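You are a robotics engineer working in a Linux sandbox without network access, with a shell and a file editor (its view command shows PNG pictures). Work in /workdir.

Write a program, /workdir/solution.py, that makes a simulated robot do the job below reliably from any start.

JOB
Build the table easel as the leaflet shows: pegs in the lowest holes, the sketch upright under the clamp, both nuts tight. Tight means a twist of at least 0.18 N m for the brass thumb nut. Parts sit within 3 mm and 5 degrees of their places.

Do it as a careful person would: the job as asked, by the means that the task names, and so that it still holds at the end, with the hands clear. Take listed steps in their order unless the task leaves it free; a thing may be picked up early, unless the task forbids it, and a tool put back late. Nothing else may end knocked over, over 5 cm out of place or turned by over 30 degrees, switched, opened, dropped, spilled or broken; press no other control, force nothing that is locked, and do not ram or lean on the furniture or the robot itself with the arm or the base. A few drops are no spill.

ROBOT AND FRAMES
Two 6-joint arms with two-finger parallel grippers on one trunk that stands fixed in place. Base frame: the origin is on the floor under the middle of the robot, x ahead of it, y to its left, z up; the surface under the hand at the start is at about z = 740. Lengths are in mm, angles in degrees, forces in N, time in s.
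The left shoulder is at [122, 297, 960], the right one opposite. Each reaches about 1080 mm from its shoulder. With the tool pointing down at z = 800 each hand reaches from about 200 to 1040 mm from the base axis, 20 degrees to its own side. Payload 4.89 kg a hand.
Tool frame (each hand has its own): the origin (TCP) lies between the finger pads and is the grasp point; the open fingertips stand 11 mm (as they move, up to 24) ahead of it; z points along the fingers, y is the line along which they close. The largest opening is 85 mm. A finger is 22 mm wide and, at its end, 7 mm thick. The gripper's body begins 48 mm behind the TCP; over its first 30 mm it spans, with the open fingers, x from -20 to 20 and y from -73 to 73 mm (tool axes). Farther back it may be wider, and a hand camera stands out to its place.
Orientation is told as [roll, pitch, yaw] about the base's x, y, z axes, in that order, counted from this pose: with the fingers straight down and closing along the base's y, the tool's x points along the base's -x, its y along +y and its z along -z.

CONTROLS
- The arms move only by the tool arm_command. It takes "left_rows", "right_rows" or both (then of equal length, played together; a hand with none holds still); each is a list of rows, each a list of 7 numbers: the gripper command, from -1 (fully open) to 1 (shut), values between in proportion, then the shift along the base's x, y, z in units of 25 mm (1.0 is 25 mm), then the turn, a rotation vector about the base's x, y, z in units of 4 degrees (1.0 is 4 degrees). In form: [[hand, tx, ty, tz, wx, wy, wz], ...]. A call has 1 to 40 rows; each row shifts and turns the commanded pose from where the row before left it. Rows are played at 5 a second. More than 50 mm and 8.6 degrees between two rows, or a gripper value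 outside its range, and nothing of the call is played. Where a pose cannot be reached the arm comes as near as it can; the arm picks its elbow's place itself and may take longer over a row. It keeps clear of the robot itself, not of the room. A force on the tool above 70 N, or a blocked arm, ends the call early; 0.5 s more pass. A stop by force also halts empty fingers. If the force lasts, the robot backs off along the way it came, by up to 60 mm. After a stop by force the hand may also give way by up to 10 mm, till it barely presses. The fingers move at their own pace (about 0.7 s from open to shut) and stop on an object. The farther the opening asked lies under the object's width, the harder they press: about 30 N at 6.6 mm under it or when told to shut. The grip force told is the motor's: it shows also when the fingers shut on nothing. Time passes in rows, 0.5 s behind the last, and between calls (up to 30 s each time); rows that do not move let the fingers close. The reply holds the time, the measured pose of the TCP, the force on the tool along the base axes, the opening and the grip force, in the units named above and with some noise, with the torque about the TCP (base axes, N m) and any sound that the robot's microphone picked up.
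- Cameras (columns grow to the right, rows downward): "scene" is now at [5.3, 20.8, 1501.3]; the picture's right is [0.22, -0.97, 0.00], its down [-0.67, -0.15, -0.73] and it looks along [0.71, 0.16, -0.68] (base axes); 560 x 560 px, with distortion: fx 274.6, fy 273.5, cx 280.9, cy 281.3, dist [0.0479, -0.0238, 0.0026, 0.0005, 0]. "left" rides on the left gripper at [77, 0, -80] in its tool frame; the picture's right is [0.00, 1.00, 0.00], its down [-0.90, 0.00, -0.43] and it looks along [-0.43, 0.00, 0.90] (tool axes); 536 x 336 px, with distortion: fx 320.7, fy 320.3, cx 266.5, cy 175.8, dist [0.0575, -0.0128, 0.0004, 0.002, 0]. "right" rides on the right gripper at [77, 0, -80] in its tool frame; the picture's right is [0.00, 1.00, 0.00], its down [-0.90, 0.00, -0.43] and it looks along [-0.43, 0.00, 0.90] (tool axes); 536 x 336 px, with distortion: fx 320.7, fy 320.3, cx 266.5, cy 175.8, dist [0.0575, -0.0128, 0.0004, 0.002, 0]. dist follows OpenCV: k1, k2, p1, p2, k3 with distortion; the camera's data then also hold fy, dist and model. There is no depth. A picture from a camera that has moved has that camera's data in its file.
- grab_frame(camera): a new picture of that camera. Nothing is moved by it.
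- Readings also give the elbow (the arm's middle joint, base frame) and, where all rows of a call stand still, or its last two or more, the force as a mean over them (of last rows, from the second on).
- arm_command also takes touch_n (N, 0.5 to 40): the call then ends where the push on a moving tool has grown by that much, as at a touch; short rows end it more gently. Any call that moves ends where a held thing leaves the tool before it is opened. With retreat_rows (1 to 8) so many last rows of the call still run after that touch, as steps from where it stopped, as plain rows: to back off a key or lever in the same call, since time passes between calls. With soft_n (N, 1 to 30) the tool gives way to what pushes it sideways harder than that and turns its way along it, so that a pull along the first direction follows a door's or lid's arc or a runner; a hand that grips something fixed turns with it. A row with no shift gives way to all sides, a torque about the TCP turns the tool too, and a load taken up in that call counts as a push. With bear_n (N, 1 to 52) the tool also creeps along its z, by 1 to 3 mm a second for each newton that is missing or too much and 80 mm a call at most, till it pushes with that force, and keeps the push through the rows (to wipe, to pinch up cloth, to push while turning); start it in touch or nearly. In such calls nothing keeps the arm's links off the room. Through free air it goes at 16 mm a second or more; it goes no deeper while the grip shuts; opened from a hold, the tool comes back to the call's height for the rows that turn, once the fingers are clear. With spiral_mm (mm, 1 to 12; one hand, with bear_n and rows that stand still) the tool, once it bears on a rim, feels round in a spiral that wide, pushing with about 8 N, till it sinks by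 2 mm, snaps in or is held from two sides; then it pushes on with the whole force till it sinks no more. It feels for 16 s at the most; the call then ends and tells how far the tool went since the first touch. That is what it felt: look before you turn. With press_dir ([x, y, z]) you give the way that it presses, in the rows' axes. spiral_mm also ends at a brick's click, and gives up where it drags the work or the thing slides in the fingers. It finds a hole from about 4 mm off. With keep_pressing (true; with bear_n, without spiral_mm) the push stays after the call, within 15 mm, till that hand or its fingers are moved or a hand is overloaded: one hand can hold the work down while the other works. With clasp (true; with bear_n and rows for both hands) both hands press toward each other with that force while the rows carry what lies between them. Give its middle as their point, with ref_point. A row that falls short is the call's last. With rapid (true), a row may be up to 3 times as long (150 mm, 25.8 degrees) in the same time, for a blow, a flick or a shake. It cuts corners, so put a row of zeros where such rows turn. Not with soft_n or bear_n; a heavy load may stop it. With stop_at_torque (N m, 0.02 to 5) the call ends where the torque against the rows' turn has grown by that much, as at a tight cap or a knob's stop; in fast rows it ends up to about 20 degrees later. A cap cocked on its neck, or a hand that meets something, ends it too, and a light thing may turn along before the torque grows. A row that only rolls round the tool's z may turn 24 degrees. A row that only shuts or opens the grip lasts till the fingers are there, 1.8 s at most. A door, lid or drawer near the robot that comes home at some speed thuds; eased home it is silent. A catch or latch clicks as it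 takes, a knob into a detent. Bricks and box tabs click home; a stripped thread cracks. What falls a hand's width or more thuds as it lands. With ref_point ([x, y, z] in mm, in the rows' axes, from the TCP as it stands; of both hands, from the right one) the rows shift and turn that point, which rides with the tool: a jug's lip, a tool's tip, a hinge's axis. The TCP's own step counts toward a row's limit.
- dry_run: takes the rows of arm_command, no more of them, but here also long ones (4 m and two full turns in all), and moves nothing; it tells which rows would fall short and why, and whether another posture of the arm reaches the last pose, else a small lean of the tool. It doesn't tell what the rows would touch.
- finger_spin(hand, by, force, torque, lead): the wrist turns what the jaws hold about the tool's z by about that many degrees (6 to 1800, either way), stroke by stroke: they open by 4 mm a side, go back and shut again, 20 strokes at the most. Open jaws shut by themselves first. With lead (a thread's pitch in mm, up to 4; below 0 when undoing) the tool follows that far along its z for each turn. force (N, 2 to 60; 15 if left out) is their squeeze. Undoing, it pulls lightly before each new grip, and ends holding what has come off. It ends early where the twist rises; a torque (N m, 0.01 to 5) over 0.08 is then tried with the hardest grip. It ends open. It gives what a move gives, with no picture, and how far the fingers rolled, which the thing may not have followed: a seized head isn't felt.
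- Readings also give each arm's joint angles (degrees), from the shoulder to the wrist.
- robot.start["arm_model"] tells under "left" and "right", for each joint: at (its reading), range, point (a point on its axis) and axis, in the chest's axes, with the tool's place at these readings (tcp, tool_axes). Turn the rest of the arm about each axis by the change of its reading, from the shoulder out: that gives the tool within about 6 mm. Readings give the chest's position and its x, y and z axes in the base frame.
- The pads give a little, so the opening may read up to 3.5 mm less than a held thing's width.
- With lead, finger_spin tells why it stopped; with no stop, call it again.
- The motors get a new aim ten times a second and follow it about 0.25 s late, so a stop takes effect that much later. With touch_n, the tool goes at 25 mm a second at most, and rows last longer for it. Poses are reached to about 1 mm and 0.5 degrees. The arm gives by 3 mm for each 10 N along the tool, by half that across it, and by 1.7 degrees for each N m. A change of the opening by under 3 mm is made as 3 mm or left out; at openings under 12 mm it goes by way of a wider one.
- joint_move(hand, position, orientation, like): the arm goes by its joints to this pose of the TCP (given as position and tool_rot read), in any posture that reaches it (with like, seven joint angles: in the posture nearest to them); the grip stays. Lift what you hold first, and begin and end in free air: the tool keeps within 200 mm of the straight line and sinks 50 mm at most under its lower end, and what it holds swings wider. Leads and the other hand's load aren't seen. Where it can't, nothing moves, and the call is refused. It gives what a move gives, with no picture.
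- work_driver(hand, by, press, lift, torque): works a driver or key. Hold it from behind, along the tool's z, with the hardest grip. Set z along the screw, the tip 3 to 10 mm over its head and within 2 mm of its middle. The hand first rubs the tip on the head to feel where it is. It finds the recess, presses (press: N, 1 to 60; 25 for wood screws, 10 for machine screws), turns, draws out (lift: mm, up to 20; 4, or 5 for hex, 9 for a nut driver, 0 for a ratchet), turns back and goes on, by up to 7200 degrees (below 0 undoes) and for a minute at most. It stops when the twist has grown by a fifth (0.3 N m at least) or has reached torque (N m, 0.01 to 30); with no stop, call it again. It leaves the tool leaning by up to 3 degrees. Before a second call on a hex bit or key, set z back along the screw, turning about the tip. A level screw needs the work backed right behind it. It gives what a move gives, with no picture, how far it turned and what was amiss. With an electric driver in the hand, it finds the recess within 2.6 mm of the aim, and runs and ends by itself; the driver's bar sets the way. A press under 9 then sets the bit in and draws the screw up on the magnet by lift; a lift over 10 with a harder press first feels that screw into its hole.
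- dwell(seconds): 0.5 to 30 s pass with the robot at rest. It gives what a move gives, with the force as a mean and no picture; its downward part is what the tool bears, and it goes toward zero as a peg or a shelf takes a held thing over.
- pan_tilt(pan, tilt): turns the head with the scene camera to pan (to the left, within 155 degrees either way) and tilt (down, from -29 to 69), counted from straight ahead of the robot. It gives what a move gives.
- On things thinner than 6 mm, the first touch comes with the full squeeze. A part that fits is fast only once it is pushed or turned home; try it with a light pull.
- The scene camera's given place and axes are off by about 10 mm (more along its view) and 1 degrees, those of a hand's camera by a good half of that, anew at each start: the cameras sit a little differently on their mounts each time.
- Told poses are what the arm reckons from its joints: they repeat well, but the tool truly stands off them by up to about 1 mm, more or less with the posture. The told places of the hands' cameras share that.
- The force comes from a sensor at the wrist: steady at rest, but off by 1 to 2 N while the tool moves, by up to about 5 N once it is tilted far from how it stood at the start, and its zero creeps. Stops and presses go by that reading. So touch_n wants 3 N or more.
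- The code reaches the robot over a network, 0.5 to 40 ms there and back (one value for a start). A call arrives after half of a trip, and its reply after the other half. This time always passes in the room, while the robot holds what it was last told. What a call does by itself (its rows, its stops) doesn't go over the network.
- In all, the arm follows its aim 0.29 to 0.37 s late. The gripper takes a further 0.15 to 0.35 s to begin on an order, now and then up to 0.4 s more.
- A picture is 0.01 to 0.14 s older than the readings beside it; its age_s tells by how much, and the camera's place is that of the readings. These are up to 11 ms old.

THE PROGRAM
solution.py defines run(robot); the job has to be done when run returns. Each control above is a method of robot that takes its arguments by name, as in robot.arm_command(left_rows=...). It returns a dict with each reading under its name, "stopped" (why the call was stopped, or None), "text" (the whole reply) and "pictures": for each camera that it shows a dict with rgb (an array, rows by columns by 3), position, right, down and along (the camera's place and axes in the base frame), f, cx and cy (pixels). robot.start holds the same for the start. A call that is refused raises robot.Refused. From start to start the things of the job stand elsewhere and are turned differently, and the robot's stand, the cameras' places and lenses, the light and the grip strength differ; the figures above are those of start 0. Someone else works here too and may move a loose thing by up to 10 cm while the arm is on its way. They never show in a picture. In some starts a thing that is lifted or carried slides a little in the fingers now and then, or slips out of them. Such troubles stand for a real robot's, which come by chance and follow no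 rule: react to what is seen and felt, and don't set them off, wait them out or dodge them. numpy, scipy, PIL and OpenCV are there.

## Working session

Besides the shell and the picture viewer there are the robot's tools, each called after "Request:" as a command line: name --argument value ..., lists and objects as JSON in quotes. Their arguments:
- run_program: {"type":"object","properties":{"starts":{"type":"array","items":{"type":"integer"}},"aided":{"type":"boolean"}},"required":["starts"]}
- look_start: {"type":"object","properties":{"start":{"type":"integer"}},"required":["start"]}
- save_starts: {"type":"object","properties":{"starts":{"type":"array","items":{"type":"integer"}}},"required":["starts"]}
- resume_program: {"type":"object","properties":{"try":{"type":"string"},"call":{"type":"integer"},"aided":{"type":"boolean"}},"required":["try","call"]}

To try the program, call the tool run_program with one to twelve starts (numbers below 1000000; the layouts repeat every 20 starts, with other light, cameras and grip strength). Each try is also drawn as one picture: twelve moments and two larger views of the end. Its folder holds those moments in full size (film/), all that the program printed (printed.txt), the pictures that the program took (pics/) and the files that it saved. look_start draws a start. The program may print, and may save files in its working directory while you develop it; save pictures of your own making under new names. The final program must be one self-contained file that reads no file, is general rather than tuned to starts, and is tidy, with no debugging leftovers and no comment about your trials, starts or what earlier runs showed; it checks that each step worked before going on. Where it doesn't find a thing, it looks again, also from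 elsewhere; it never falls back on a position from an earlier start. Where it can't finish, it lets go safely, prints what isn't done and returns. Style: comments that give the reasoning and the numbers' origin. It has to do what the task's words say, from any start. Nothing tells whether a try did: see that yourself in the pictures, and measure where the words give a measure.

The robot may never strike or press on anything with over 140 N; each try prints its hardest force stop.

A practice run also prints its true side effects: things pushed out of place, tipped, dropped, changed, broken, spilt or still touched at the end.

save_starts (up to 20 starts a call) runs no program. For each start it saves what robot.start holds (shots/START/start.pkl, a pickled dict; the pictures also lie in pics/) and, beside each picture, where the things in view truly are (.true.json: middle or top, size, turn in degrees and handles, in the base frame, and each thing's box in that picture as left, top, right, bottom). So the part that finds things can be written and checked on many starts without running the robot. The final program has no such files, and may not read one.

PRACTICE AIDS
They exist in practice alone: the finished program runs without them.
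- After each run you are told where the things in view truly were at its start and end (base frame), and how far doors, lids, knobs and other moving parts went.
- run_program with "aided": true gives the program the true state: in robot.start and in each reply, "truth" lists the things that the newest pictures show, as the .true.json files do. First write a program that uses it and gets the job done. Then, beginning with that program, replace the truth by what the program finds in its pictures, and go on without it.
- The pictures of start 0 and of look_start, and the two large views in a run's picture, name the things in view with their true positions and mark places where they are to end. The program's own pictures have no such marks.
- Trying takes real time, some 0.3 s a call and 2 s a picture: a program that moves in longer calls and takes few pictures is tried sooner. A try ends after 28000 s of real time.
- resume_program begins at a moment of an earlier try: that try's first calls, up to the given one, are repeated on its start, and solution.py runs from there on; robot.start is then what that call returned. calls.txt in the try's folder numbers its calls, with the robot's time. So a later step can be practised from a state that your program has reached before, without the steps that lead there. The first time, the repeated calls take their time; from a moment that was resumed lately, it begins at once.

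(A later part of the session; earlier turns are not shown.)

Request:
run_program --starts '[248,249,250,251,252,253,254,255,256,257,258,259]'

```text
start 248: the program ran to its end; ended at 1090 s after 484 calls; force stops 0; side effects: none; picture: runs/088_start248/film.png
truly, at the start (base frame, mm): easel base middle [692.0, -49.0, 770.0], turned 160.0 degrees; canvas ledge middle [723.0, 120.0, 749.0], turned 179.0 degrees; sketched canvas middle [800.0, -282.0, 811.0], turned -69.0 degrees; canvas clamp middle [715.0, 286.0, 749.0], turned -109.0 degrees; top rail middle [811.0, 295.0, 746.0], turned -85.0 degrees; steel water cup middle [491.0, 28.0, 765.0], turned -113.0 degrees; easel upright middle [476.0, 262.0, 748.0], turned 8.0 degrees; ledge peg middle [869.0, -120.0, 764.0], turned -12.0 degrees; brass washer middle [617.0, -220.0, 769.0], turned -96.0 degrees; easel upright middle [536.0, 330.0, 748.0], turned -1.0 degrees; ledge peg middle [522.0, -54.0, 764.0], turned 177.0 degrees; brass washer middle [611.0, -274.0, 769.0], turned -96.0 degrees; brass thumb nut middle [599.0, -349.0, 767.0], turned -96.0 degrees; brass thumb nut middle [654.0, -355.0, 767.0], turned -96.0 degrees; small parts block middle [633.0, -292.0, 754.0], turned -96.0 degrees; easel leaflet middle [975.0, 201.0, 873.0], turned -97.0 degrees
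truly, at the end (base frame, mm): easel base middle [625.0, -50.0, 770.0], turned -90.0 degrees; canvas ledge middle [655.0, -50.0, 845.0], turned -90.0 degrees; sketched canvas middle [661.0, -49.0, 912.0], turned -90.0 degrees; canvas clamp middle [681.0, -50.0, 976.0], turned -90.0 degrees; top rail middle [695.0, -50.0, 998.0], turned 90.0 degrees; steel water cup middle [575.0, -131.0, 774.0], turned 156.0 degrees; easel upright middle [673.0, 10.0, 888.0], turned -90.0 degrees; ledge peg middle [644.0, -109.0, 831.0], turned 88.0 degrees; easel upright middle [672.0, -109.0, 888.0], turned -90.0 degrees; brass thumb nut middle [697.0, 10.0, 1014.0], turned 114.0 degrees; brass thumb nut middle [697.0, -109.0, 1014.0], turned -95.0 degrees
The easel is built.

start 249: the program ran to its end; ended at 1375 s after 641 calls; force stops 0; side effects: none; picture: runs/088_start249/film.png
truly, at the start (base frame, mm): easel base middle [631.0, 122.0, 770.0], turned -179.0 degrees; canvas ledge middle [907.0, 143.0, 749.0], turned 162.0 degrees; sketched canvas middle [904.0, -28.0, 811.0], turned -100.0 degrees; canvas clamp middle [737.0, 431.0, 749.0], turned -78.0 degrees; top rail middle [846.0, 450.0, 746.0], turned -82.0 degrees; steel water cup middle [543.0, -47.0, 765.0], turned 104.0 degrees; easel upright middle [532.0, 382.0, 748.0], turned 5.0 degrees; ledge peg middle [534.0, 13.0, 764.0], turned 11.0 degrees; brass washer middle [633.0, -59.0, 769.0], turned -89.0 degrees; easel upright middle [656.0, 430.0, 748.0], turned 2.0 degrees; ledge peg middle [790.0, -22.0, 764.0], turned 148.0 degrees; brass washer middle [634.0, -114.0, 769.0], turned -89.0 degrees; brass thumb nut middle [631.0, -189.0, 767.0], turned -89.0 degrees;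 brass thumb nut middle [687.0, -188.0, 767.0], turned -89.0 degrees; small parts block middle [658.0, -128.0, 754.0], turned -89.0 degrees
truly, at the end (base frame, mm): easel base middle [614.0, 130.0, 770.0], turned -70.0 degrees; canvas ledge middle [642.0, 140.0, 845.0], turned -70.0 degrees; sketched canvas middle [647.0, 141.0, 912.0], turned -70.0 degrees; canvas clamp middle [666.0, 149.0, 976.0], turned -70.0 degrees; top rail middle [680.0, 154.0, 998.0], turned 110.0 degrees; steel water cup middle [596.0, 35.0, 774.0], turned 154.0 degrees; easel upright middle [679.0, 90.0, 888.0], turned -70.0 degrees; ledge peg middle [612.0, 193.0, 831.0], turned -113.0 degrees; easel upright middle [637.0, 202.0, 888.0], turned -70.0 degrees; ledge peg middle [653.0, 81.0, 831.0], turned -64.0 degrees; brass thumb nut middle [702.0, 99.0, 1014.0], turned 79.0 degrees; brass thumb nut middle [660.0, 211.0, 1014.0], turned -167.0 degrees
While setting the base: the base is not in sight.
While setting the base: the base is not in sight.
While fitting the nut: the nut has slipped out of the fingers.
The easel is built.

start 250: the program ran to its end; ended at 1209 s after 579 calls; force stops 0; side effects: none; picture: runs/088_start250/film.png
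truly, at the start (base frame, mm): easel base middle [947.0, 27.0, 770.0], turned -166.0 degrees; canvas ledge middle [679.0, 411.0, 749.0], turned -89.0 degrees; sketched canvas middle [806.0, -231.0, 811.0], turned -88.0 degrees; canvas clamp middle [777.0, 324.0, 749.0], turned -83.0 degrees; top rail middle [845.0, 370.0, 746.0], turned -90.0 degrees; steel water cup middle [663.0, -22.0, 765.0], turned -105.0 degrees; easel upright middle [577.0, 401.0, 748.0], turned 2.0 degrees; ledge peg middle [558.0, -217.0, 764.0], turned 132.0 degrees; brass washer middle [664.0, -142.0, 769.0], turned -100.0 degrees; easel upright middle [625.0, 399.0, 748.0], turned 0.0 degrees; ledge peg middle [599.0, 98.0, 764.0], turned 5.0 degrees; brass washer middle [654.0, -196.0, 769.0], turned -100.0 degrees; brass thumb nut middle [637.0, -269.0, 767.0], turned -100.0 degrees; brass thumb nut middle [692.0, -279.0, 767.0], turned -100.0 degrees; small parts block middle [675.0, -215.0, 754.0], turned -100.0 degrees; canvas holder middle [806.0, -231.0, 755.0], turned -88.0 degrees
truly, at the end (base frame, mm): easel base middle [596.0, 80.0, 770.0], turned -90.0 degrees; canvas ledge middle [626.0, 79.0, 845.0], turned -90.0 degrees; sketched canvas middle [631.0, 80.0, 912.0], turned -90.0 degrees; canvas clamp middle [651.0, 80.0, 976.0], turned -90.0 degrees; top rail middle [666.0, 80.0, 998.0], turned 90.0 degrees; steel water cup middle [546.0, -3.0, 774.0], turned -103.0 degrees; easel upright middle [643.0, 20.0, 888.0], turned -90.0 degrees; ledge peg middle [615.0, 139.0, 831.0], turned 80.0 degrees; easel upright middle [643.0, 139.0, 888.0], turned -90.0 degrees; ledge peg middle [615.0, 20.0, 831.0], turned -150.0 degrees; brass thumb nut middle [667.0, 139.0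, 1014.0], turned -104.0 degrees; brass thumb nut middle [668.0, 20.0, 1014.0], turned -132.0 degrees
While fitting the rail: the fingers did not close on the rail.
The easel is built.

start 251: the program ran to its end; ended at 1102 s after 495 calls; force stops 0; side effects: none; picture: runs/088_start251/film.png
truly, at the start (base frame, mm): easel base middle [955.0, 42.0, 770.0], turned 179.0 degrees; canvas ledge middle [691.0, 379.0, 749.0], turned -96.0 degrees; sketched canvas middle [794.0, -204.0, 811.0], turned -75.0 degrees; canvas clamp middle [778.0, 351.0, 749.0], turned -84.0 degrees; top rail middle [849.0, 283.0, 746.0], turned -88.0 degrees; steel water cup middle [662.0, 98.0, 765.0], turned 145.0 degrees; easel upright middle [552.0, 381.0, 748.0], turned 14.0 degrees; ledge peg middle [736.0, 35.0, 764.0], turned -122.0 degrees; brass washer middle [632.0, -100.0, 769.0], turned -89.0 degrees; easel upright middle [627.0, 316.0, 748.0], turned 0.0 degrees; ledge peg middle [647.0, -314.0, 764.0], turned -147.0 degrees; brass washer middle [633.0, -155.0, 769.0], turned -89.0 degrees; brass thumb nut middle [631.0, -230.0, 767.0], turned -89.0 degrees; brass thumb nut middle [687.0, -229.0, 767.0], turned -89.0 degrees; small parts block middle [658.0, -170.0, 754.0], turned -89.0 degrees; canvas holder middle [794.0, -204.0, 755.0], turned -75.0 degrees
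truly, at the end (base frame, mm): easel base middle [567.0, 109.0, 770.0], turned -90.0 degrees; canvas ledge middle [597.0, 110.0, 845.0], turned -90.0 degrees; sketched canvas middle [601.0, 109.0, 912.0], turned -90.0 degrees; canvas clamp middle [622.0, 110.0, 976.0], turned -90.0 degrees; top rail middle [636.0, 109.0, 998.0], turned 90.0 degrees; steel water cup middle [518.0, 27.0, 774.0], turned 175.0 degrees; easel upright middle [614.0, 50.0, 888.0], turned -90.0 degrees; ledge peg middle [586.0, 169.0, 831.0], turned -108.0 degrees; easel upright middle [614.0, 169.0, 888.0], turned -90.0 degrees; ledge peg middle [587.0, 50.0, 831.0], turned 75.0 degrees; brass thumb nut middle [638.0, 169.0, 1014.0], turned -103.0 degrees; brass thumb nut middle [639.0, 50.0, 1014.0], turned -100.0 degrees
The easel is built.

start 252: the program ran to its end; ended at 1191 s after 548 calls; force stops 0; side effects: none; picture: runs/088_start252/film.png
truly, at the start (base frame, mm): easel base middle [748.0, 18.0, 770.0], turned 7.0 degrees; canvas ledge middle [592.0, 332.0, 749.0], turned -90.0 degrees; sketched canvas middle [746.0, -218.0, 811.0], turned -104.0 degrees; canvas clamp middle [673.0, 224.0, 749.0], turned -90.0 degrees; top rail middle [743.0, 278.0, 746.0], turned -96.0 degrees; steel water cup middle [557.0, 82.0, 765.0], turned -164.0 degrees; easel upright middle [450.0, 277.0, 748.0], turned -16.0 degrees; ledge peg middle [500.0, -10.0, 764.0], turned 25.0 degrees; brass washer middle [559.0, -226.0, 769.0], turned -98.0 degrees; easel upright middle [526.0, 324.0, 748.0], turned 0.0 degrees; ledge peg middle [431.0, -156.0, 764.0], turned 61.0 degrees; brass washer middle [551.0, -281.0, 769.0], turned -98.0 degrees; brass thumb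 nut middle [537.0, -354.0, 767.0], turned -98.0 degrees; brass thumb nut middle [593.0, -362.0, 767.0], turned -98.0 degrees; small parts block middle [573.0, -299.0, 754.0], turned -98.0 degrees; canvas holder middle [746.0, -218.0, 755.0], turned -104.0 degrees
truly, at the end (base frame, mm): easel base middle [606.0, 0.0, 770.0], turned -90.0 degrees; canvas ledge middle [635.0, 1.0, 846.0], turned -90.0 degrees; sketched canvas middle [640.0, -1.0, 912.0], turned -90.0 degrees; canvas clamp middle [660.0, 1.0, 976.0], turned -90.0 degrees; top rail middle [674.0, 0.0, 999.0], turned 90.0 degrees; steel water cup middle [556.0, -82.0, 774.0], turned 166.0 degrees; easel upright middle [652.0, -59.0, 888.0], turned -90.0 degrees; ledge peg middle [624.0, 61.0, 831.0], turned -86.0 degrees; easel upright middle [651.0, 61.0, 888.0], turned -90.0 degrees; ledge peg middle [625.0, -59.0, 831.0], turned 95.0 degrees; brass thumb nut middle [675.0, 61.0, 1014.0], turned -132.0 degrees; brass thumb nut middle [676.0, -59.0, 1014.0], turned -102.0 degrees
While fitting the washer: the washer is not seen in its place.
The easel is built.

start 253: the program ran to its end; ended at 1171 s after 506 calls; force stops 0; side effects: none; picture: runs/088_start253/film.png
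truly, at the start (base frame, mm): easel base middle [719.0, 50.0, 770.0], turned -93.0 degrees; canvas ledge middle [753.0, 339.0, 749.0], turned -86.0 degrees; sketched canvas middle [884.0, -173.0, 811.0], turned -107.0 degrees; canvas clamp middle [826.0, 320.0, 749.0], turned -90.0 degrees; top rail middle [906.0, 344.0, 746.0], turned -77.0 degrees; steel water cup middle [584.0, -39.0, 765.0], turned -134.0 degrees; easel upright middle [599.0, 361.0, 748.0], turned 8.0 degrees; ledge peg middle [916.0, -47.0, 764.0], turned -69.0 degrees; brass washer middle [670.0, -146.0, 769.0], turned -96.0 degrees; easel upright middle [678.0, 324.0, 748.0], turned 3.0 degrees; ledge peg middle [693.0, -359.0, 764.0], turned 126.0 degrees; brass washer middle [664.0, -200.0, 769.0], turned -96.0 degrees; brass thumb nut middle [651.0, -274.0, 767.0], turned -96.0 degrees; brass thumb nut middle [707.0, -280.0, 767.0], turned -96.0 degrees; small parts block middle [686.0, -218.0, 754.0], turned -96.0 degrees
truly, at the end (base frame, mm): easel base middle [613.0, 36.0, 770.0], turned -95.0 degrees; canvas ledge middle [642.0, 33.0, 845.0], turned -95.0 degrees; sketched canvas middle [648.0, 32.0, 912.0], turned -95.0 degrees; canvas clamp middle [668.0, 31.0, 976.0], turned -95.0 degrees; top rail middle [682.0, 29.0, 998.0], turned 85.0 degrees; steel water cup middle [555.0, -41.0, 774.0], turned -168.0 degrees; easel upright middle [654.0, -28.0, 888.0], turned -95.0 degrees; ledge peg middle [637.0, 94.0, 831.0], turned 132.0 degrees; easel upright middle [665.0, 91.0, 888.0], turned -95.0 degrees; ledge peg middle [626.0, -25.0, 831.0], turned -88.0 degrees; brass thumb nut middle [690.0, 89.0, 1014.0], turned -107.0 degrees; brass thumb nut middle [679.0, -30.0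, 1014.0], turned -138.0 degrees
The easel is built.

start 254: the program ran to its end; ended at 1102 s after 511 calls; force stops 0; side effects: none; picture: runs/088_start254/film.png
truly, at the start (base frame, mm): easel base middle [650.0, 87.0, 770.0], turned -92.0 degrees; canvas ledge middle [590.0, 346.0, 749.0], turned -88.0 degrees; sketched canvas middle [666.0, -290.0, 811.0], turned -109.0 degrees; canvas clamp middle [675.0, 341.0, 749.0], turned -100.0 degrees; top rail middle [761.0, 340.0, 746.0], turned -96.0 degrees; steel water cup middle [472.0, 29.0, 765.0], turned -60.0 degrees; easel upright middle [452.0, 242.0, 748.0], turned 11.0 degrees; ledge peg middle [813.0, -24.0, 764.0], turned -92.0 degrees; easel upright middle [526.0, 317.0, 748.0], turned -3.0 degrees; ledge peg middle [866.0, -50.0, 764.0], turned 180.0 degrees; brass thumb nut middle [489.0, -351.0, 767.0], turned -93.0 degrees; brass thumb nut middle [545.0, -354.0, 767.0], turned -93.0 degrees; canvas holder middle [666.0, -290.0, 755.0], turned -109.0 degrees; small parts block middle [520.0, -293.0, 754.0], turned -93.0 degrees; easel leaflet middle [916.0, 231.0, 873.0], turned -95.0 degrees
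truly, at the end (base frame, mm): easel base middle [605.0, -50.0, 770.0], turned -90.0 degrees; canvas ledge middle [635.0, -50.0, 846.0], turned -90.0 degrees; sketched canvas middle [641.0, -50.0, 912.0], turned -90.0 degrees; canvas clamp middle [661.0, -50.0, 976.0], turned -90.0 degrees; top rail middle [675.0, -50.0, 998.0], turned -90.0 degrees; steel water cup middle [555.0, -132.0, 774.0], turned -152.0 degrees; easel upright middle [652.0, -109.0, 888.0], turned -90.0 degrees; easel upright middle [652.0, 10.0, 888.0], turned -90.0 degrees; ledge peg middle [625.0, -109.0, 831.0], turned -90.0 degrees; brass thumb nut middle [677.0, 10.0, 1014.0], turned -44.0 degrees; brass thumb nut middle [677.0, -109.0, 1014.0], turned -96.0 degrees; small parts block middle [520.0, -293.0, 754.0], turned -93.0 degrees
While fitting the clamp: the clamp is not where it was.
The easel is built.

start 255: the program ran to its end; ended at 1062 s after 472 calls; force stops 0; side effects: none; picture: runs/088_start255/film.png
truly, at the start (base frame, mm): easel base middle [676.0, 118.0, 770.0], turned -71.0 degrees; canvas ledge middle [693.0, 437.0, 749.0], turned -87.0 degrees; sketched canvas middle [792.0, -144.0, 811.0], turned -85.0 degrees; canvas clamp middle [815.0, 360.0, 749.0], turned 85.0 degrees; top rail middle [940.0, 123.0, 746.0], turned -45.0 degrees; steel water cup middle [518.0, -251.0, 765.0], turned 14.0 degrees; easel upright middle [522.0, 402.0, 748.0], turned 1.0 degrees; brass washer middle [641.0, -70.0, 769.0], turned -94.0 degrees; easel upright middle [613.0, 445.0, 748.0], turned 10.0 degrees; ledge peg middle [603.0, -283.0, 764.0], turned 20.0 degrees; brass washer middle [637.0, -124.0, 769.0], turned -94.0 degrees;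 brass thumb nut middle [628.0, -199.0, 767.0], turned -94.0 degrees; brass thumb nut middle [684.0, -203.0, 767.0], turned -94.0 degrees; small parts block middle [660.0, -141.0, 754.0], turned -94.0 degrees; canvas holder middle [792.0, -144.0, 755.0], turned -85.0 degrees
truly, at the end (base frame, mm): easel base middle [596.0, 130.0, 770.0], turned -80.0 degrees; canvas ledge middle [625.0, 135.0, 845.0], turned -80.0 degrees; sketched canvas middle [630.0, 135.0, 912.0], turned -80.0 degrees; canvas clamp middle [650.0, 139.0, 976.0], turned -80.0 degrees; top rail middle [664.0, 141.0, 998.0], turned 100.0 degrees; steel water cup middle [560.0, 40.0, 774.0], turned -8.0 degrees; easel upright middle [652.0, 79.0, 888.0], turned -80.0 degrees; ledge peg middle [625.0, 74.0, 831.0], turned 101.0 degrees; easel upright middle [631.0, 197.0, 888.0], turned -80.0 degrees; ledge peg middle [604.0, 192.0, 831.0], turned -77.0 degrees; brass thumb nut middle [656.0, 201.0, 1014.0], turned -96.0 degrees; brass thumb nut middle [676.0, 83.0, 1014.0], turned 0.0 degrees
The easel is built.

start 256: the program ran to its end; ended at 1142 s after 549 calls; force stops 0; side effects: none; picture: runs/088_start256/film.png
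truly, at the start (base frame, mm): easel base middle [609.0, 91.0, 770.0], turned -171.0 degrees; canvas ledge middle [645.0, 326.0, 749.0], turned -94.0 degrees; sketched canvas middle [872.0, -110.0, 811.0], turned -106.0 degrees; canvas clamp middle [735.0, 363.0, 749.0], turned -86.0 degrees; top rail middle [795.0, 320.0, 746.0], turned -90.0 degrees; steel water cup middle [671.0, -60.0, 765.0], turned -176.0 degrees; easel upright middle [515.0, 378.0, 748.0], turned -3.0 degrees; ledge peg middle [477.0, -33.0, 764.0], turned -153.0 degrees; brass washer middle [571.0, -164.0, 769.0], turned -86.0 degrees; easel upright middle [568.0, 365.0, 748.0], turned -3.0 degrees; ledge peg middle [611.0, -65.0, 764.0], turned -133.0 degrees; brass washer middle [575.0, -219.0, 769.0], turned -86.0 degrees; brass thumb nut middle [576.0, -294.0, 767.0], turned -86.0 degrees; brass thumb nut middle [631.0, -290.0, 767.0], turned -86.0 degrees; small parts block middle [599.0, -232.0, 754.0], turned -86.0 degrees; easel leaflet middle [964.0, 261.0, 873.0], turned -101.0 degrees
truly, at the end (base frame, mm): easel base middle [565.0, 80.0, 770.0], turned -70.0 degrees; canvas ledge middle [593.0, 91.0, 845.0], turned -70.0 degrees; sketched canvas middle [598.0, 92.0, 912.0], turned -70.0 degrees; canvas clamp middle [617.0, 99.0, 976.0], turned -70.0 degrees; top rail middle [630.0, 104.0, 998.0], turned 110.0 degrees; steel water cup middle [546.0, -14.0, 774.0], turned 116.0 degrees; easel upright middle [629.0, 40.0, 888.0], turned -70.0 degrees; ledge peg middle [563.0, 143.0, 831.0], turned 114.0 degrees; easel upright middle [589.0, 152.0, 888.0], turned -70.0 degrees; ledge peg middle [603.0, 31.0, 831.0], turned 81.0 degrees; brass washer middle [611.0, 160.0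, 1005.0], turned 42.0 degrees; brass thumb nut middle [612.0, 161.0, 1014.0], turned -81.0 degrees; brass thumb nut middle [652.0, 48.0, 1014.0], turned 77.0 degrees
While fitting the nut: the fingers did not close on the nut.
The easel is built.

start 257: the program ran to its end; ended at 1165 s after 522 calls; force stops 0; side effects: none; picture: runs/088_start257/film.png
truly, at the start (base frame, mm): easel base middle [638.0, -43.0, 770.0], turned -13.0 degrees; canvas ledge middle [856.0, -106.0, 749.0], turned -73.0 degrees; sketched canvas middle [797.0, -374.0, 811.0], turned -72.0 degrees; canvas clamp middle [720.0, 214.0, 749.0], turned -72.0 degrees; top rail middle [846.0, 101.0, 746.0], turned -82.0 degrees; steel water cup middle [549.0, -270.0, 765.0], turned -154.0 degrees; easel upright middle [531.0, 250.0, 748.0], turned 9.0 degrees; ledge peg middle [538.0, -425.0, 764.0], turned 73.0 degrees; brass washer middle [626.0, -280.0, 769.0], turned -90.0 degrees; easel upright middle [601.0, 223.0, 748.0], turned 4.0 degrees; ledge peg middle [591.0, -178.0, 764.0], turned -110.0 degrees; brass washer middle [626.0, -335.0, 769.0], turned -90.0 degrees; brass thumb nut middle [622.0, -410.0, 767.0], turned -90.0 degrees; brass thumb nut middle [678.0, -410.0, 767.0], turned -90.0 degrees; small parts block middle [650.0, -350.0, 754.0], turned -90.0 degrees; canvas holder middle [797.0, -374.0, 755.0], turned -72.0 degrees
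truly, at the end (base frame, mm): easel base middle [596.0, -20.0, 770.0], turned -90.0 degrees; canvas ledge middle [626.0, -20.0, 846.0], turned -90.0 degrees; sketched canvas middle [631.0, -20.0, 912.0], turned -90.0 degrees; canvas clamp middle [651.0, -19.0, 976.0], turned -90.0 degrees; top rail middle [665.0, -19.0, 998.0], turned -90.0 degrees; steel water cup middle [547.0, -102.0, 774.0], turned 176.0 degrees; easel upright middle [643.0, -79.0, 888.0], turned -90.0 degrees; ledge peg middle [616.0, -79.0, 831.0], turned -128.0 degrees; easel upright middle [642.0, 41.0, 888.0], turned -90.0 degrees; brass thumb nut middle [667.0, 41.0, 1014.0], turned -76.0 degrees; brass thumb nut middle [667.0, -79.0, 1014.0], turned -104.0 degrees
The easel is built.

start 258: the program ran to its end; ended at 970 s after 599 calls; force stops 0; side effects: none; picture: runs/088_start258/film.png
truly, at the start (base frame, mm): easel base middle [787.0, 67.0, 770.0], turned 5.0 degrees; canvas ledge middle [696.0, 429.0, 749.0], turned -97.0 degrees; sketched canvas middle [826.0, -137.0, 811.0], turned -80.0 degrees; canvas clamp middle [782.0, 408.0, 749.0], turned -88.0 degrees; top rail middle [850.0, 396.0, 746.0], turned -89.0 degrees; steel water cup middle [540.0, -180.0, 765.0], turned -5.0 degrees; easel upright middle [528.0, 339.0, 748.0], turned 1.0 degrees; ledge peg middle [571.0, 32.0, 764.0], turned 144.0 degrees; brass washer middle [672.0, -128.0, 769.0], turned -101.0 degrees; easel upright middle [593.0, 429.0, 748.0], turned 0.0 degrees; ledge peg middle [662.0, 272.0, 764.0], turned 9.0 degrees; brass washer middle [661.0, -182.0, 769.0], turned -101.0 degrees; brass thumb nut middle [643.0, -255.0, 767.0], turned -101.0 degrees; brass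 thumb nut middle [698.0, -265.0, 767.0], turned -101.0 degrees; small parts block middle [682.0, -201.0, 754.0], turned -101.0 degrees; canvas holder middle [826.0, -137.0, 755.0], turned -80.0 degrees
truly, at the end (base frame, mm): easel base middle [595.0, 80.0, 770.0], turned -80.0 degrees; canvas ledge middle [624.0, 86.0, 845.0], turned -80.0 degrees; sketched canvas middle [630.0, 85.0, 912.0], turned -80.0 degrees; canvas clamp middle [648.0, 90.0, 976.0], turned -80.0 degrees; top rail middle [662.0, 92.0, 998.0], turned 100.0 degrees; steel water cup middle [540.0, -180.0, 765.0], turned -5.0 degrees; easel upright middle [630.0, 148.0, 888.0], turned -80.0 degrees; ledge peg middle [624.0, 24.0, 831.0], turned -66.0 degrees; brass washer middle [653.0, 153.0, 1005.0], turned -162.0 degrees; easel upright middle [651.0, 29.0, 888.0], turned -80.0 degrees; ledge peg middle [603.0, 143.0, 831.0], turned -121.0 degrees; brass washer middle [682.0, -151.0, 761.0], turned 90.0 degrees; brass thumb nut middle [644.0, -255.0, 767.0], turned -101.0 degrees; brass thumb nut middle [699.0, -265.0, 767.0], turned -101.0 degrees
While fitting the washer: the washer has slipped out of the fingers.
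While fitting the washer: the fingers did not close on the washer.
While fitting the washer: the fingers did not close on the washer.
While fitting the washer: the fingers did not close on the washer.
While fitting the washer: the fingers did not close on the washer.
While fitting the washer: the fingers did not close on the washer.
Not done: fitting the washer; fitting the nut; fitting the nut; fitting the cup; checking the canvas.

start 259: the program ran to its end; ended at 1057 s after 483 calls; force stops 0; side effects: none; picture: runs/088_start259/film.png
truly, at the start (base frame, mm): easel base middle [619.0, 76.0, 770.0], turned -84.0 degrees; canvas ledge middle [652.0, 422.0, 749.0], turned -89.0 degrees; sketched canvas middle [764.0, -170.0, 811.0], turned -86.0 degrees; canvas clamp middle [730.0, 357.0, 749.0], turned -86.0 degrees; top rail middle [791.0, 379.0, 746.0], turned -89.0 degrees; steel water cup middle [474.0, -3.0, 765.0], turned -31.0 degrees; easel upright middle [508.0, 367.0, 748.0], turned 3.0 degrees; ledge peg middle [800.0, 62.0, 764.0], turned -117.0 degrees; brass washer middle [546.0, -107.0, 769.0], turned -85.0 degrees; easel upright middle [575.0, 370.0, 748.0], turned -4.0 degrees; ledge peg middle [917.0, -123.0, 764.0], turned 40.0 degrees; brass washer middle [550.0, -161.0, 769.0], turned -85.0 degrees; brass thumb nut middle [552.0, -236.0, 767.0], turned -85.0 degrees; brass thumb nut middle [608.0, -232.0, 767.0], turned -85.0 degrees; small parts block middle [575.0, -174.0, 754.0], turned -85.0 degrees; canvas holder middle [764.0, -170.0, 755.0], turned -86.0 degrees
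truly, at the end (base frame, mm): easel base middle [620.0, 77.0, 770.0], turned -83.0 degrees; canvas ledge middle [650.0, 80.0, 846.0], turned -83.0 degrees; sketched canvas middle [655.0, 80.0, 912.0], turned -83.0 degrees; canvas clamp middle [675.0, 83.0, 976.0], turned -83.0 degrees; top rail middle [690.0, 85.0, 998.0], turned 97.0 degrees; steel water cup middle [580.0, -10.0, 774.0], turned -53.0 degrees; easel upright middle [674.0, 23.0, 888.0], turned -83.0 degrees; ledge peg middle [632.0, 138.0, 831.0], turned -150.0 degrees; easel upright middle [660.0, 141.0, 888.0], turned -83.0 degrees; ledge peg middle [646.0, 20.0, 831.0], turned -96.0 degrees; brass thumb nut middle [698.0, 26.0, 1014.0], turned 55.0 degrees; brass thumb nut middle [684.0, 144.0, 1014.0], turned -93.0 degrees
The easel is built.
```

```bash
cd /workdir/dev; python3 - <<'E'
import json,glob,numpy as np
from mont import mont
L=sorted(glob.glob('/workdir/runs/088_start258/pics/*.png')); fs=[]
for f in L:
    d=json.load(open(f[:-3]+'json')); n=int(f.split('/')[-1][:3])
    if n>400 and np.hypot(d['position'][0]-680,d['position'][1]+150)<130 and d['position'][2]<960: print(f[-13:],np.round(d['position']),np.round(d['along'],2))
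E
awk '$1>385{printf "%s@%s%s ",$1,$2,substr($4,1,1)}' ../runs/088_start258/calls.txt | cut -c1-1500
```

```text
429_right.png [ 633. -158.  948.] [ 0.05 -0.04 -1.  ]
468_right.png [591. -67. 936.] [ 0.41 -0.41 -0.81]
472_right.png [ 700. -191.  946.] [-0.27  0.46 -0.85]
509_right.png [591. -68. 938.] [ 0.41 -0.41 -0.81]
513_right.png [ 650. -184.  946.] [ 0.38  0.38 -0.84]
554_right.png [595. -66. 938.] [ 0.41 -0.41 -0.82]
558_right.png [ 712. -184.  946.] [-0.38  0.38 -0.84]
598_right.png [592. -66. 937.] [ 0.41 -0.41 -0.81]
602_right.png [ 702. -191.  946.] [-0.27  0.47 -0.84]
639_right.png [592. -67. 938.] [ 0.41 -0.41 -0.82]
643_right.png [ 651. -185.  947.] [ 0.38  0.38 -0.84]
386@608.4a 387@608.4g 388@611.2a 389@613.0a 390@614.6a 391@616.3a 392@619.5a 393@621.2a 394@621.2g 395@623.0a 396@623.0g 397@625.8a 398@625.8g 399@628.6a 400@628.6g 401@630.5a 402@630.5g 403@633.1a 404@633.1g 405@636.3a 406@637.9a 407@637.9g 408@639.9a 409@639.9g 410@642.7a 411@642.7g 412@645.6a 413@645.6g 414@647.4a 415@647.4g 416@650.0a 417@650.0g 418@659.9a 419@659.9g 420@662.7a 421@662.7g 422@665.4a 423@665.4g 424@667.6a 425@667.6g 426@669.8a 427@669.8g 428@674.8a 429@674.8g 430@677.9a 431@679.7a 432@685.7a 433@687.3a 434@688.9a 435@692.3a 436@695.2a 437@695.2g 438@697.2a 439@697.2g 440@700.2a 441@700.2g 442@703.2a 443@703.2g 444@706.6a 445@706.7g 446@710.1a 447@712.1a 448@712.1g 449@714.1a 450@714.1g 451@717.0a 452@717.0g 453@719.8a 454@719.8g 455@722.4a 456@722.4g 457@731.7a 458@731.7g 459@734.5a 460@734.5g 461@737.1a 462@737.1g 463@739.4a 464@739.4g 465@741.6a 466@741.6g 467@746.5a 468@746.5g 469@749.3a 470@751.6a 471@753.1a 472@754.8a 473@756.6a 474@761.3a 475@762.9a 476@762.9g 477@765.0a 478@765.0g 479@767.8a 480@767.8g 481@770.6a 482@770.6g 483@772.5a 484@772.5g 485@775.1a 486@775.1g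 487@777.9a 488@779.6a 489@779.6g 490@781.6a 491@781.6g 492@784.5a 493@784.5g 494@787.3a 495@787.3g 496@789.1a 497@789.1g 498@791.7a 499@791.7g 500@801.4a 501@801.4g 502@804.2a 503@804.3g 504@806.9a 505@806.9g 506@809.1a 507@809.1g 508@811.4a 509@811.4g 510@816.6a 511@816.6g 512@819.5a 513@821.5a 514@823.1a 515@824.7a 516@826.3a 517@829.7a 518@831.3a 519@831.3g 520@833.1a 521@833.1g 522@
```

```bash
cd /workdir/dev; python3 - <<'E'
import json,glob,numpy as np
from mont import mont
L=sorted(glob.glob('/workdir/runs/088_start258/pics/*.png')); N=[int(f.split('/')[-1][:3]) for f in L]; print([n for n in N if 360<n<480])
d='/workdir/runs/088_start258/pics/%d_right.png'
i=N.index(429)
mont([L[i-2],L[i-1]]+[d%n for n in (429,468,472,513)],'/tmp/m.png',3,0.9,flip=False)
E
cat z_skim.py | head -60
```

```text
[362, 364, 366, 371, 373, 390, 393, 399, 401, 403, 405, 426, 429, 436, 438, 440, 442, 444, 446, 449, 451, 454, 456, 458, 460, 462, 464, 466, 468, 470, 472]
def run(robot):
    job=Job(robot); DEV['W']=job
    job.survey(0); job.measure(); checkpoint(job,2)
    th=job.loose('washer')[0]; hold=[h for h in job.holds(th,th.pose) if h.grip.cost==0][0]; arm=hold.arm
    sk=[g for g in grips('washer') if g.skims]
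    spot=next(s for s in job.free_spots(th) if job.holds(th,s,[Hold(0,arm,g) for g in sk]) and s[1,3]*arm.sign>100 and min(np.hypot(*(t.middle()-s[:3,3])[:2]) for t in job.things if t is not th)>110)
    job.take(th,hold); job.set_down(arm,moved(spot,(0,0,3))); th.pose=spot; checkpoint(job,3)
    for ask,bear,lean,off in VAR:
        try:
            r=robot.grab_frame(camera=arm.side); c=min((t['centre'] for t in r['truth'] if t['name']=='brass washer'),key=lambda c:np.linalg.norm(c-th.pose[:3,3]),default=None)
            if c is not None and c[2]<745: th.pose=shift(c[0],c[1],0)
            th.pose[2,3]=job.table+.2
            gs=[Grip(w@shift(-np.sign(lean)*(11*np.cos(np.radians(lean))+off),0,1.3),21,lean,0,0) for w in all_round(15)]
            hs=job.holds(th,th.pose,[Hold(0,arm,g) for g in gs])
            if not hs: log('VAR',ask,bear,lean,off,'no hold'); continue
            g=hs[0].grip
            arm.opening=28; job.travel(arm,moved(th.pose@g.entry,(0,0,HOVER))); job.sight(arm,th)
            T=moved(th.pose@g.entry,(0,0,-1.3)); arm.line(moved(T,(0,0,6)),10); arm.settle(moved(T,(0,0,4))); arm.line(moved(T,(0,0,-6)),0.5,touch_n=3); z0=arm.pose[2,3]-T[2,3]; f0=arm.force[2]
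            if bear: arm.line(moved(arm.aim,(0,0,-0.3*bear)),1)
            z1=arm.pose[2,3]-T[2,3]; f1=arm.force[2]; arm.opening=ask
            arm.play([arm.aim]*8)
            msg=['VAR',ask,bear,lean,off,'touch',z0,'pressed',z1,f1,'shut',arm.pose[2,3]-T[2,3],arm.force[2],'w',arm.width,arm.squeeze]
            held=inv(arm.pose)@th.pose; arm.line(moved(arm.pose,(0,0,40)),4); w=arm.width,arm.squeeze; arm.play([moved(arm.aim,(0,20*(k%4>1),0)) for k in range(25)]); v=arm.look(); shot('var',v,[Thing('washer',arm.pose@held)])
            log(*msg,'| LIFTED',*w,arm.squeeze,'share',fit([v],[Thing('washer',arm.pose@held)],arm.pose@held,(2,2,1,1,1,1))[1])
            arm.line(moved(T,(0,0,2.5)),6); arm.jaws(33); arm.line(moved(T,(0,0,HOVER)),12)
        except Trouble as e: log('TROUBLE',e)
VAR=[(a,b,l,0) for l in (45,58,30) for a,b in ((20.3,0),(19.7,0),(19.2,0),(19.7,8))]+[(19,8,45,0),(19,0,58,0),(18,0,58,0),(18,8,58,0)]
```

View /tmp/m.png

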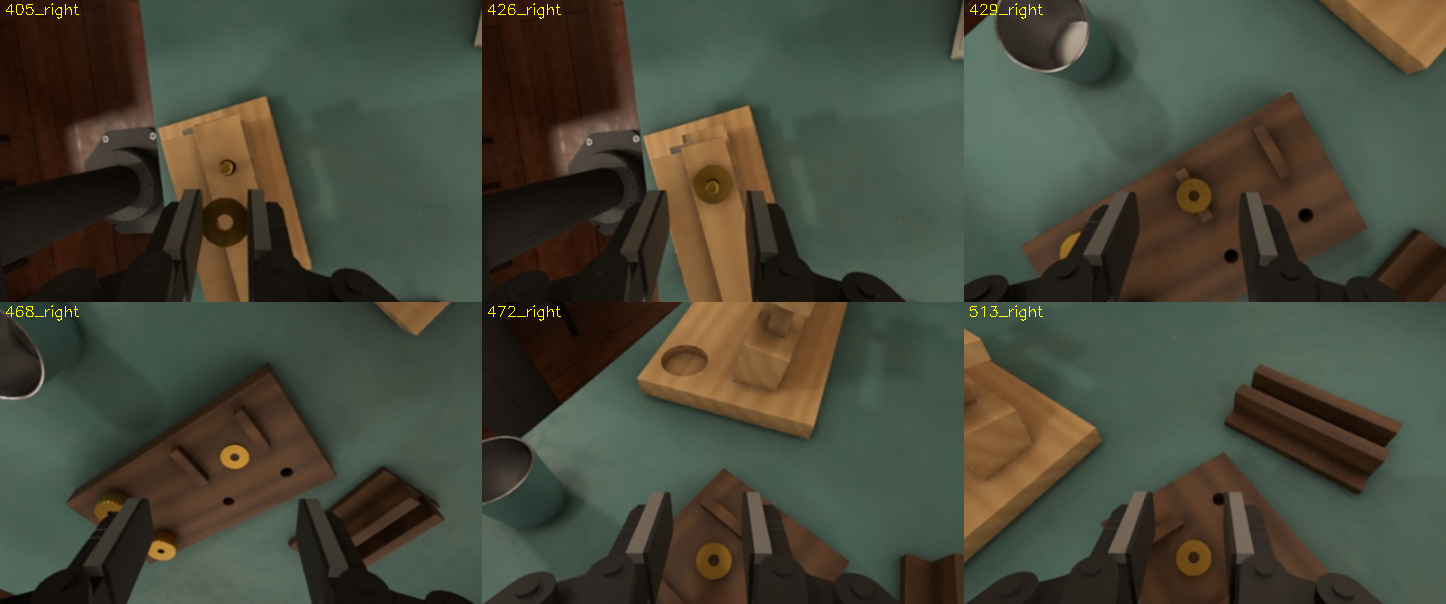

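```bash
cd /workdir/dev; grep -n "def jaws" -A12 p5_arm.py; grep -n "def tip_reach" -A5 p5_arm.py; grep -h VAR ../runs/*/log.txt | cut -c1-170 | tail -20; cat > z_258.py <<'E'
def run(robot):
    job=Job(robot); DEV['W']=job; a=job.arms[1]; a.opening=30
    def truth(): return [(t['centre'],t['tilt']) for t in robot.grab_frame(camera=a.side).get('truth',[]) if 'washer' in t['name']]
    def say(w): log(w,a.pose[:3,3],a.force,'w',a.width,'sq',a.squeeze,truth())
    grip=[g for g in grips('washer') if g.skims][0]
    T=a.pose; log('washer by tool',(T@inv(grip.tool))[:3,3]); say('start')
    a.jaws(18); say('shut 18'); a.look()
    a.play([a.aim]*5); say('later')
    a.line(moved(a.aim,(0,0,6)),1); say('lifted'); a.look()
    a.line(moved(T,(0,0,1)),1); a.jaws(30); say('open')
E
python3 build.py z_258.py
```

```text
215:    def jaws(self, opening):
216-        self.opening = float(np.clip(opening, 0, 85))
217-        self.play([self.aim] * 3)
218-
219-    def look(self):
220-        return keep(View(self.robot.grab_frame(camera=self.side)["pictures"][self.side], self))  #DEV
221-        return View(self.robot.grab_frame(camera=self.side)["pictures"][self.side], self)
15:def tip_reach(width):
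16-    """How far the fingertips stand ahead of the TCP: 11 mm open, 24 mm nearly shut,
17-    swinging on 57 mm links in between."""
18-    return 24 - 57 + np.sqrt(57 ** 2 - (width / 2 - 6.3) ** 2)
19-
20-
 469.8 VAR 19 8 45 0 touch -0.02 pressed -0.12 6.60 shut 0.08 7.71 w 19.50 1.20 | LIFTED 19.50 0.40 0.70 share 0.92
 497.3 VAR 19 0 58 0 touch -0.00 pressed -0.00 2.00 shut 0.30 1.94 w 19.50 0.20 | LIFTED 19.50 0.00 0.10 share 0.18
 525.5 VAR 18 0 58 0 touch -0.02 pressed -0.02 1.10 shut 0.18 0.70 w 19.50 17.30 | LIFTED 19.50 16.80 16.90 share 0.77
 554.1 VAR 18 8 58 0 touch -0.24 pressed -0.34 6.00 shut 0.06 8.51 w 19.10 17.40 | LIFTED 19.10 17.10 16.90 share 0.86
 132.6 VAR 20.30 0 45 0 touch 0.40 pressed 0.40 1.30 shut 0.70 1.70 w 20.30 0.90 | LIFTED 20.30 0.70 1.10 share 0.93
 156.3 VAR 19.70 0 45 0 touch 0.68 pressed 0.68 1.30 shut 0.98 1.94 w 20.00 1.30 | LIFTED 20.00 1.40 1.10 share 0.93
 184.0 VAR 19.20 0 45 0 touch 0.59 pressed 0.59 1.70 shut 0.89 1.69 w 20.00 2.10 | LIFTED 20.00 1.60 2.30 share 0.93
 212.4 VAR 19.70 8 45 0 touch 0.58 pressed 0.48 6.70 shut 0.88 7.73 w 19.60 4.00 | LIFTED 19.60 5.00 4.20 share 0.93
 239.5 VAR 20.30 0 58 0 touch 0.60 pressed 0.60 1.50 shut 0.80 1.46 w 20.00 0.00 | LIFTED 20.00 0.00 0.00 share 0.20
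 266.9 VAR 19.70 0 58 0 touch 0.70 pressed 0.70 1.30 shut 0.90 1.84 w 19.60 3.80 | LIFTED 19.60 3.50 3.90 share 0.92
 291.2 VAR 19.20 0 58 0 touch 0.60 pressed 0.60 1.80 shut 0.90 1.55 w 19.60 0.90 | LIFTED 19.60 1.40 1.80 share 0.90
 316.9 VAR 19.70 8 58 0 touch 0.62 pressed 0.52 7.00 shut 0.62 7.69 w 19.60 2.50 | LIFTED 19.60 2.10 2.90 share 0.92
 344.3 VAR 20.30 0 30 0 touch 0.41 pressed 0.41 1.40 shut 0.81 1.78 w 20.30 0.20 | LIFTED 20.30 0.20 0.00 share 0.21
 371.1 VAR 19.70 0 30 0 touch 0.91 pressed 0.91 2.00 shut 1.31 2.01 w 19.60 0.10 | LIFTED 19.30 0.30 0.10 share 0.93
 397.7 VAR 19.20 0 30 0 touch 0.79 pressed 0.79 1.40 shut 1.19 1.90 w 19.60 0.30 | LIFTED 19.30 0.00 0.10 share 0.18
 426.2 VAR 19.70 8 30 0 touch 0.67 pressed 0.57 5.90 shut 0.87 6.96 w 19.30 2.70 | LIFTED 19.30 2.50 2.20 share 0.93
 454.2 VAR 19 8 45 0 touch 0.79 pressed 0.69 6.60 shut 0.89 7.36 w 19.60 1.70 | LIFTED 19.30 0.70 0.30 share 0.92
 481.2 VAR 19 0 58 0 touch 0.53 pressed 0.53 1.20 shut 0.73 1.56 w 19.60 0.10 | LIFTED 19.60 0.00 0.10 share 0.17
 509.0 VAR 18 0 58 0 touch 0.63 pressed 0.63 1.20 shut 0.83 0.86 w 19.30 16.40 | LIFTED 19.30 17.10 16.70 share 0.87
 538.4 VAR 18 8 58 0 touch 0.80 pressed 0.70 6.90 shut 0.90 9.23 w 19.30 17.10 | LIFTED 19.30 16.80 17.30 share 0.87
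2518 lines
```

Request:
resume_program --try "088_start258" --call 470 --aided true

```text
start 258: the program ran to its end; ended at 760 s after 12 calls; force stops 0; side effects: none; picture: runs/089_start258/film.png
truly, at the start (base frame, mm): easel base middle [787.0, 67.0, 770.0], turned 5.0 degrees; canvas ledge middle [696.0, 429.0, 749.0], turned -97.0 degrees; sketched canvas middle [826.0, -137.0, 811.0], turned -80.0 degrees; canvas clamp middle [782.0, 408.0, 749.0], turned -88.0 degrees; top rail middle [850.0, 396.0, 746.0], turned -89.0 degrees; steel water cup middle [540.0, -180.0, 765.0], turned -5.0 degrees; easel upright middle [528.0, 339.0, 748.0], turned 1.0 degrees; ledge peg middle [571.0, 32.0, 764.0], turned 144.0 degrees; brass washer middle [672.0, -128.0, 769.0], turned -101.0 degrees; easel upright middle [593.0, 429.0, 748.0], turned 0.0 degrees; ledge peg middle [662.0, 272.0, 764.0], turned 9.0 degrees; brass washer middle [661.0, -182.0, 769.0], turned -101.0 degrees; brass thumb nut middle [643.0, -255.0, 767.0], turned -101.0 degrees; brass thumb nut middle [698.0, -265.0, 767.0], turned -101.0 degrees; small parts block middle [682.0, -201.0, 754.0], turned -101.0 degrees; canvas holder middle [826.0, -137.0, 755.0], turned -80.0 degrees
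truly, at the end (base frame, mm): easel base middle [595.0, 80.0, 770.0], turned -80.0 degrees; canvas ledge middle [624.0, 86.0, 845.0], turned -80.0 degrees; sketched canvas middle [630.0, 85.0, 912.0], turned -80.0 degrees; canvas clamp middle [648.0, 90.0, 976.0], turned -80.0 degrees; top rail middle [662.0, 92.0, 998.0], turned 100.0 degrees; steel water cup middle [540.0, -180.0, 765.0], turned -5.0 degrees; easel upright middle [630.0, 148.0, 888.0], turned -80.0 degrees; easel upright middle [651.0, 29.0, 888.0], turned -80.0 degrees; ledge peg middle [603.0, 143.0, 831.0], turned -121.0 degrees; brass washer middle [682.0, -152.0, 761.0], turned 91.0 degrees; small parts block middle [682.0, -201.0, 754.0], turned -101.0 degrees; canvas holder middle [826.0, -137.0, 755.0], turned -80.0 degrees
```

```bash
cd /workdir/dev; cp final_088.py ../solution.py; cat ../runs/089_start258/log.txt | cut -c1-200
```

```text
 751.6 washer by tool [ 679.69 -154.09  757.74]
 751.6 start [ 669.5 -164.3  781. ] [ 0.  -2.4 -1.6] w 29.70 sq 0.00 [([679.0, -153.0, 761.0], 0)]
 753.4 shut 18 [ 669.3 -164.3  781.3] [-0.44 -2.16 -1.57] w 18.50 sq 1.50 [([681.0, -152.0, 761.0], 0)]
 755.0 later [ 669.3 -164.3  781.3] [-0.5  -2.05 -1.36] w 18.50 sq 0.20 [([681.0, -152.0, 761.0], 0)]
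 757.0 lifted [ 669.  -163.6  787.5] [-0.2 -2.6 -3.3] w 17.50 sq 0.00 [([682.0, -152.0, 761.0], 0)]
 760.3 open [ 669.2 -163.5  782.3] [ 0.07 -3.04 -2.06] w 29.70 sq 0.00 [([682.0, -152.0, 761.0], 0)]
```

```bash
cd /workdir/dev; cat > z_258b.py <<'E'
def run(robot):
    job=Job(robot); DEV['W']=job; a=job.arms[1]; a.opening=30; DEV['shots']=False
    def truth(): return next((np.array(t['centre']) for t in robot.grab_frame(camera=a.side).get('truth',[]) if 'washer' in t['name'] and t['centre'][2]<900),None)
    grip=[g for g in grips('washer') if g.skims][0]
    yaw=heading((a.pose@inv(grip.tool))[:3,0]); a.line(moved(a.aim,(0,0,25)),5); home=np.array([684,-156,760.])
    for lean,off,ask in VAR:
        c=truth()
        if c is None or c[2]>762: log('lost',c); return
        g=Grip(shift(-(11*np.cos(np.radians(lean))+off),0,1.3),21,lean,0,0,True)
        T=shift(c[0],c[1],760)@rz(yaw)@g.tool
        a.line(moved(T,(0,0,20)),10); a.settle(moved(T,(0,0,1))); a.line(moved(a.aim,(0,0,-6)),.5,touch_n=3); z=a.pose[2,3]-T[2,3]
        a.jaws(ask); w=a.width,a.squeeze
        a.line(moved(a.aim,(0,0,25)),12); a.play([moved(a.aim,(0,15*(k%4>1),0)) for k in range(9)]); c2=truth()
        ok=c2 is not None and c2[2]>770
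        log('VAR',lean,off,ask,'dir',(rz(yaw)[:3,0]@T[:3,2]).round(2),'touch',z,'shut',*w,'later',a.width,a.squeeze,'OK' if ok else 'MISS',None if c2 is None else apply(inv(a.pose@inv(g.tool)),c2))
        if ok: a.line(moved(shift(*home)@rz(yaw)@g.tool,(0,0,20)),10); a.line(moved(a.aim,(0,0,-20)),5)
        a.jaws(30); a.line(moved(T,(0,0,25)),10)
VAR=[(l,o,18) for o in (2,1,3,4,0,-1,-2) for l in (58,45)]
E
python3 build.py z_258b.py
```

```text
2526 lines
```

Request:
resume_program --try "088_start258" --call 470 --aided true

```text
start 258: the program ran to its end; ended at 971 s after 183 calls; force stops 0; side effects: none; picture: runs/090_start258/film.png
truly, at the start (base frame, mm): easel base middle [787.0, 67.0, 770.0], turned 5.0 degrees; canvas ledge middle [696.0, 429.0, 749.0], turned -97.0 degrees; sketched canvas middle [826.0, -137.0, 811.0], turned -80.0 degrees; canvas clamp middle [782.0, 408.0, 749.0], turned -88.0 degrees; top rail middle [850.0, 396.0, 746.0], turned -89.0 degrees; steel water cup middle [540.0, -180.0, 765.0], turned -5.0 degrees; easel upright middle [528.0, 339.0, 748.0], turned 1.0 degrees; ledge peg middle [571.0, 32.0, 764.0], turned 144.0 degrees; brass washer middle [672.0, -128.0, 769.0], turned -101.0 degrees; easel upright middle [593.0, 429.0, 748.0], turned 0.0 degrees; ledge peg middle [662.0, 272.0, 764.0], turned 9.0 degrees; brass washer middle [661.0, -182.0, 769.0], turned -101.0 degrees; brass thumb nut middle [643.0, -255.0, 767.0], turned -101.0 degrees; brass thumb nut middle [698.0, -265.0, 767.0], turned -101.0 degrees; small parts block middle [682.0, -201.0, 754.0], turned -101.0 degrees; canvas holder middle [826.0, -137.0, 755.0], turned -80.0 degrees
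truly, at the end (base frame, mm): easel base middle [595.0, 80.0, 770.0], turned -80.0 degrees; canvas ledge middle [624.0, 86.0, 845.0], turned -80.0 degrees; sketched canvas middle [630.0, 85.0, 912.0], turned -80.0 degrees; canvas clamp middle [648.0, 90.0, 976.0], turned -80.0 degrees; top rail middle [662.0, 92.0, 998.0], turned 100.0 degrees; steel water cup middle [540.0, -180.0, 765.0], turned -5.0 degrees; easel upright middle [630.0, 148.0, 888.0], turned -80.0 degrees; easel upright middle [651.0, 29.0, 888.0], turned -80.0 degrees; ledge peg middle [603.0, 143.0, 831.0], turned -121.0 degrees; brass washer middle [668.0, -162.0, 761.0], turned 98.0 degrees; brass thumb nut middle [643.0, -255.0, 767.0], turned -101.0 degrees; small parts block middle [681.0, -202.0, 754.0], turned -101.0 degrees; canvas holder middle [826.0, -137.0, 755.0], turned -80.0 degrees
```

```bash
cd /workdir/dev; cp final_088.py ../solution.py; grep -v "#" ../runs/090_start258/log.txt | cut -c1-200
```

```text
 766.7 VAR 58 2 18 dir -0.85 touch -2.26 shut 18.80 2.10 later 17.50 0.10 MISS [  3.06  -0.33 -21.54]
 782.0 VAR 45 2 18 dir -0.71 touch -2.44 shut 18.80 1.60 later 17.50 0.00 MISS [  1.23  -0.52 -21.07]
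 801.8 VAR 58 1 18 dir -0.85 touch -2.06 shut 20.50 3.70 later 17.50 0.00 MISS [  3.07   0.32 -18.08]
 817.8 VAR 45 1 18 dir -0.71 touch -2.24 shut 18.50 1.40 later 17.50 0.00 MISS [  3.21   0.42 -21.46]
 833.3 VAR 58 3 18 dir -0.85 touch -2.06 shut 18.50 1.10 later 17.50 0.10 MISS [  0.91   0.06 -21.9 ]
 849.0 VAR 45 3 18 dir -0.71 touch -2.44 shut 18.80 2.20 later 17.50 0.00 MISS [  1.83  -0.62 -21.5 ]
 864.7 VAR 58 4 18 dir -0.85 touch -1.46 shut 18.20 0.00 later 17.50 0.00 MISS [  0.34  -0.12 -22.42]
 880.0 VAR 45 4 18 dir -0.71 touch -2.44 shut 18.50 0.90 later 17.50 0.00 MISS [  0.79  -0.69 -21.38]
 894.5 VAR 58 0 18 dir -0.85 touch 1.94 shut 17.50 0.00 later 17.50 0.10 MISS [ -0.38   0.36 -24.84]
 910.0 VAR 45 0 18 dir -0.71 touch -1.04 shut 18.20 0.50 later 17.50 0.20 MISS [ -0.08  -0.07 -23.4 ]
 924.5 VAR 58 -1 18 dir -0.85 touch 1.54 shut 17.50 0.00 later 17.50 0.00 MISS [ -0.84   0.   -24.85]
 939.6 VAR 45 -1 18 dir -0.71 touch -0.54 shut 18.20 0.30 later 17.50 0.00 MISS [ -0.19   0.11 -23.94]
 953.8 VAR 58 -2 18 dir -0.85 touch 2.14 shut 18.20 0.20 later 18.20 0.10 MISS [  0.41   0.4  -25.13]
 968.5 VAR 45 -2 18 dir -0.71 touch -0.04 shut 17.50 0.00 later 17.50 0.00 MISS [ -0.37   1.59 -23.55]
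```

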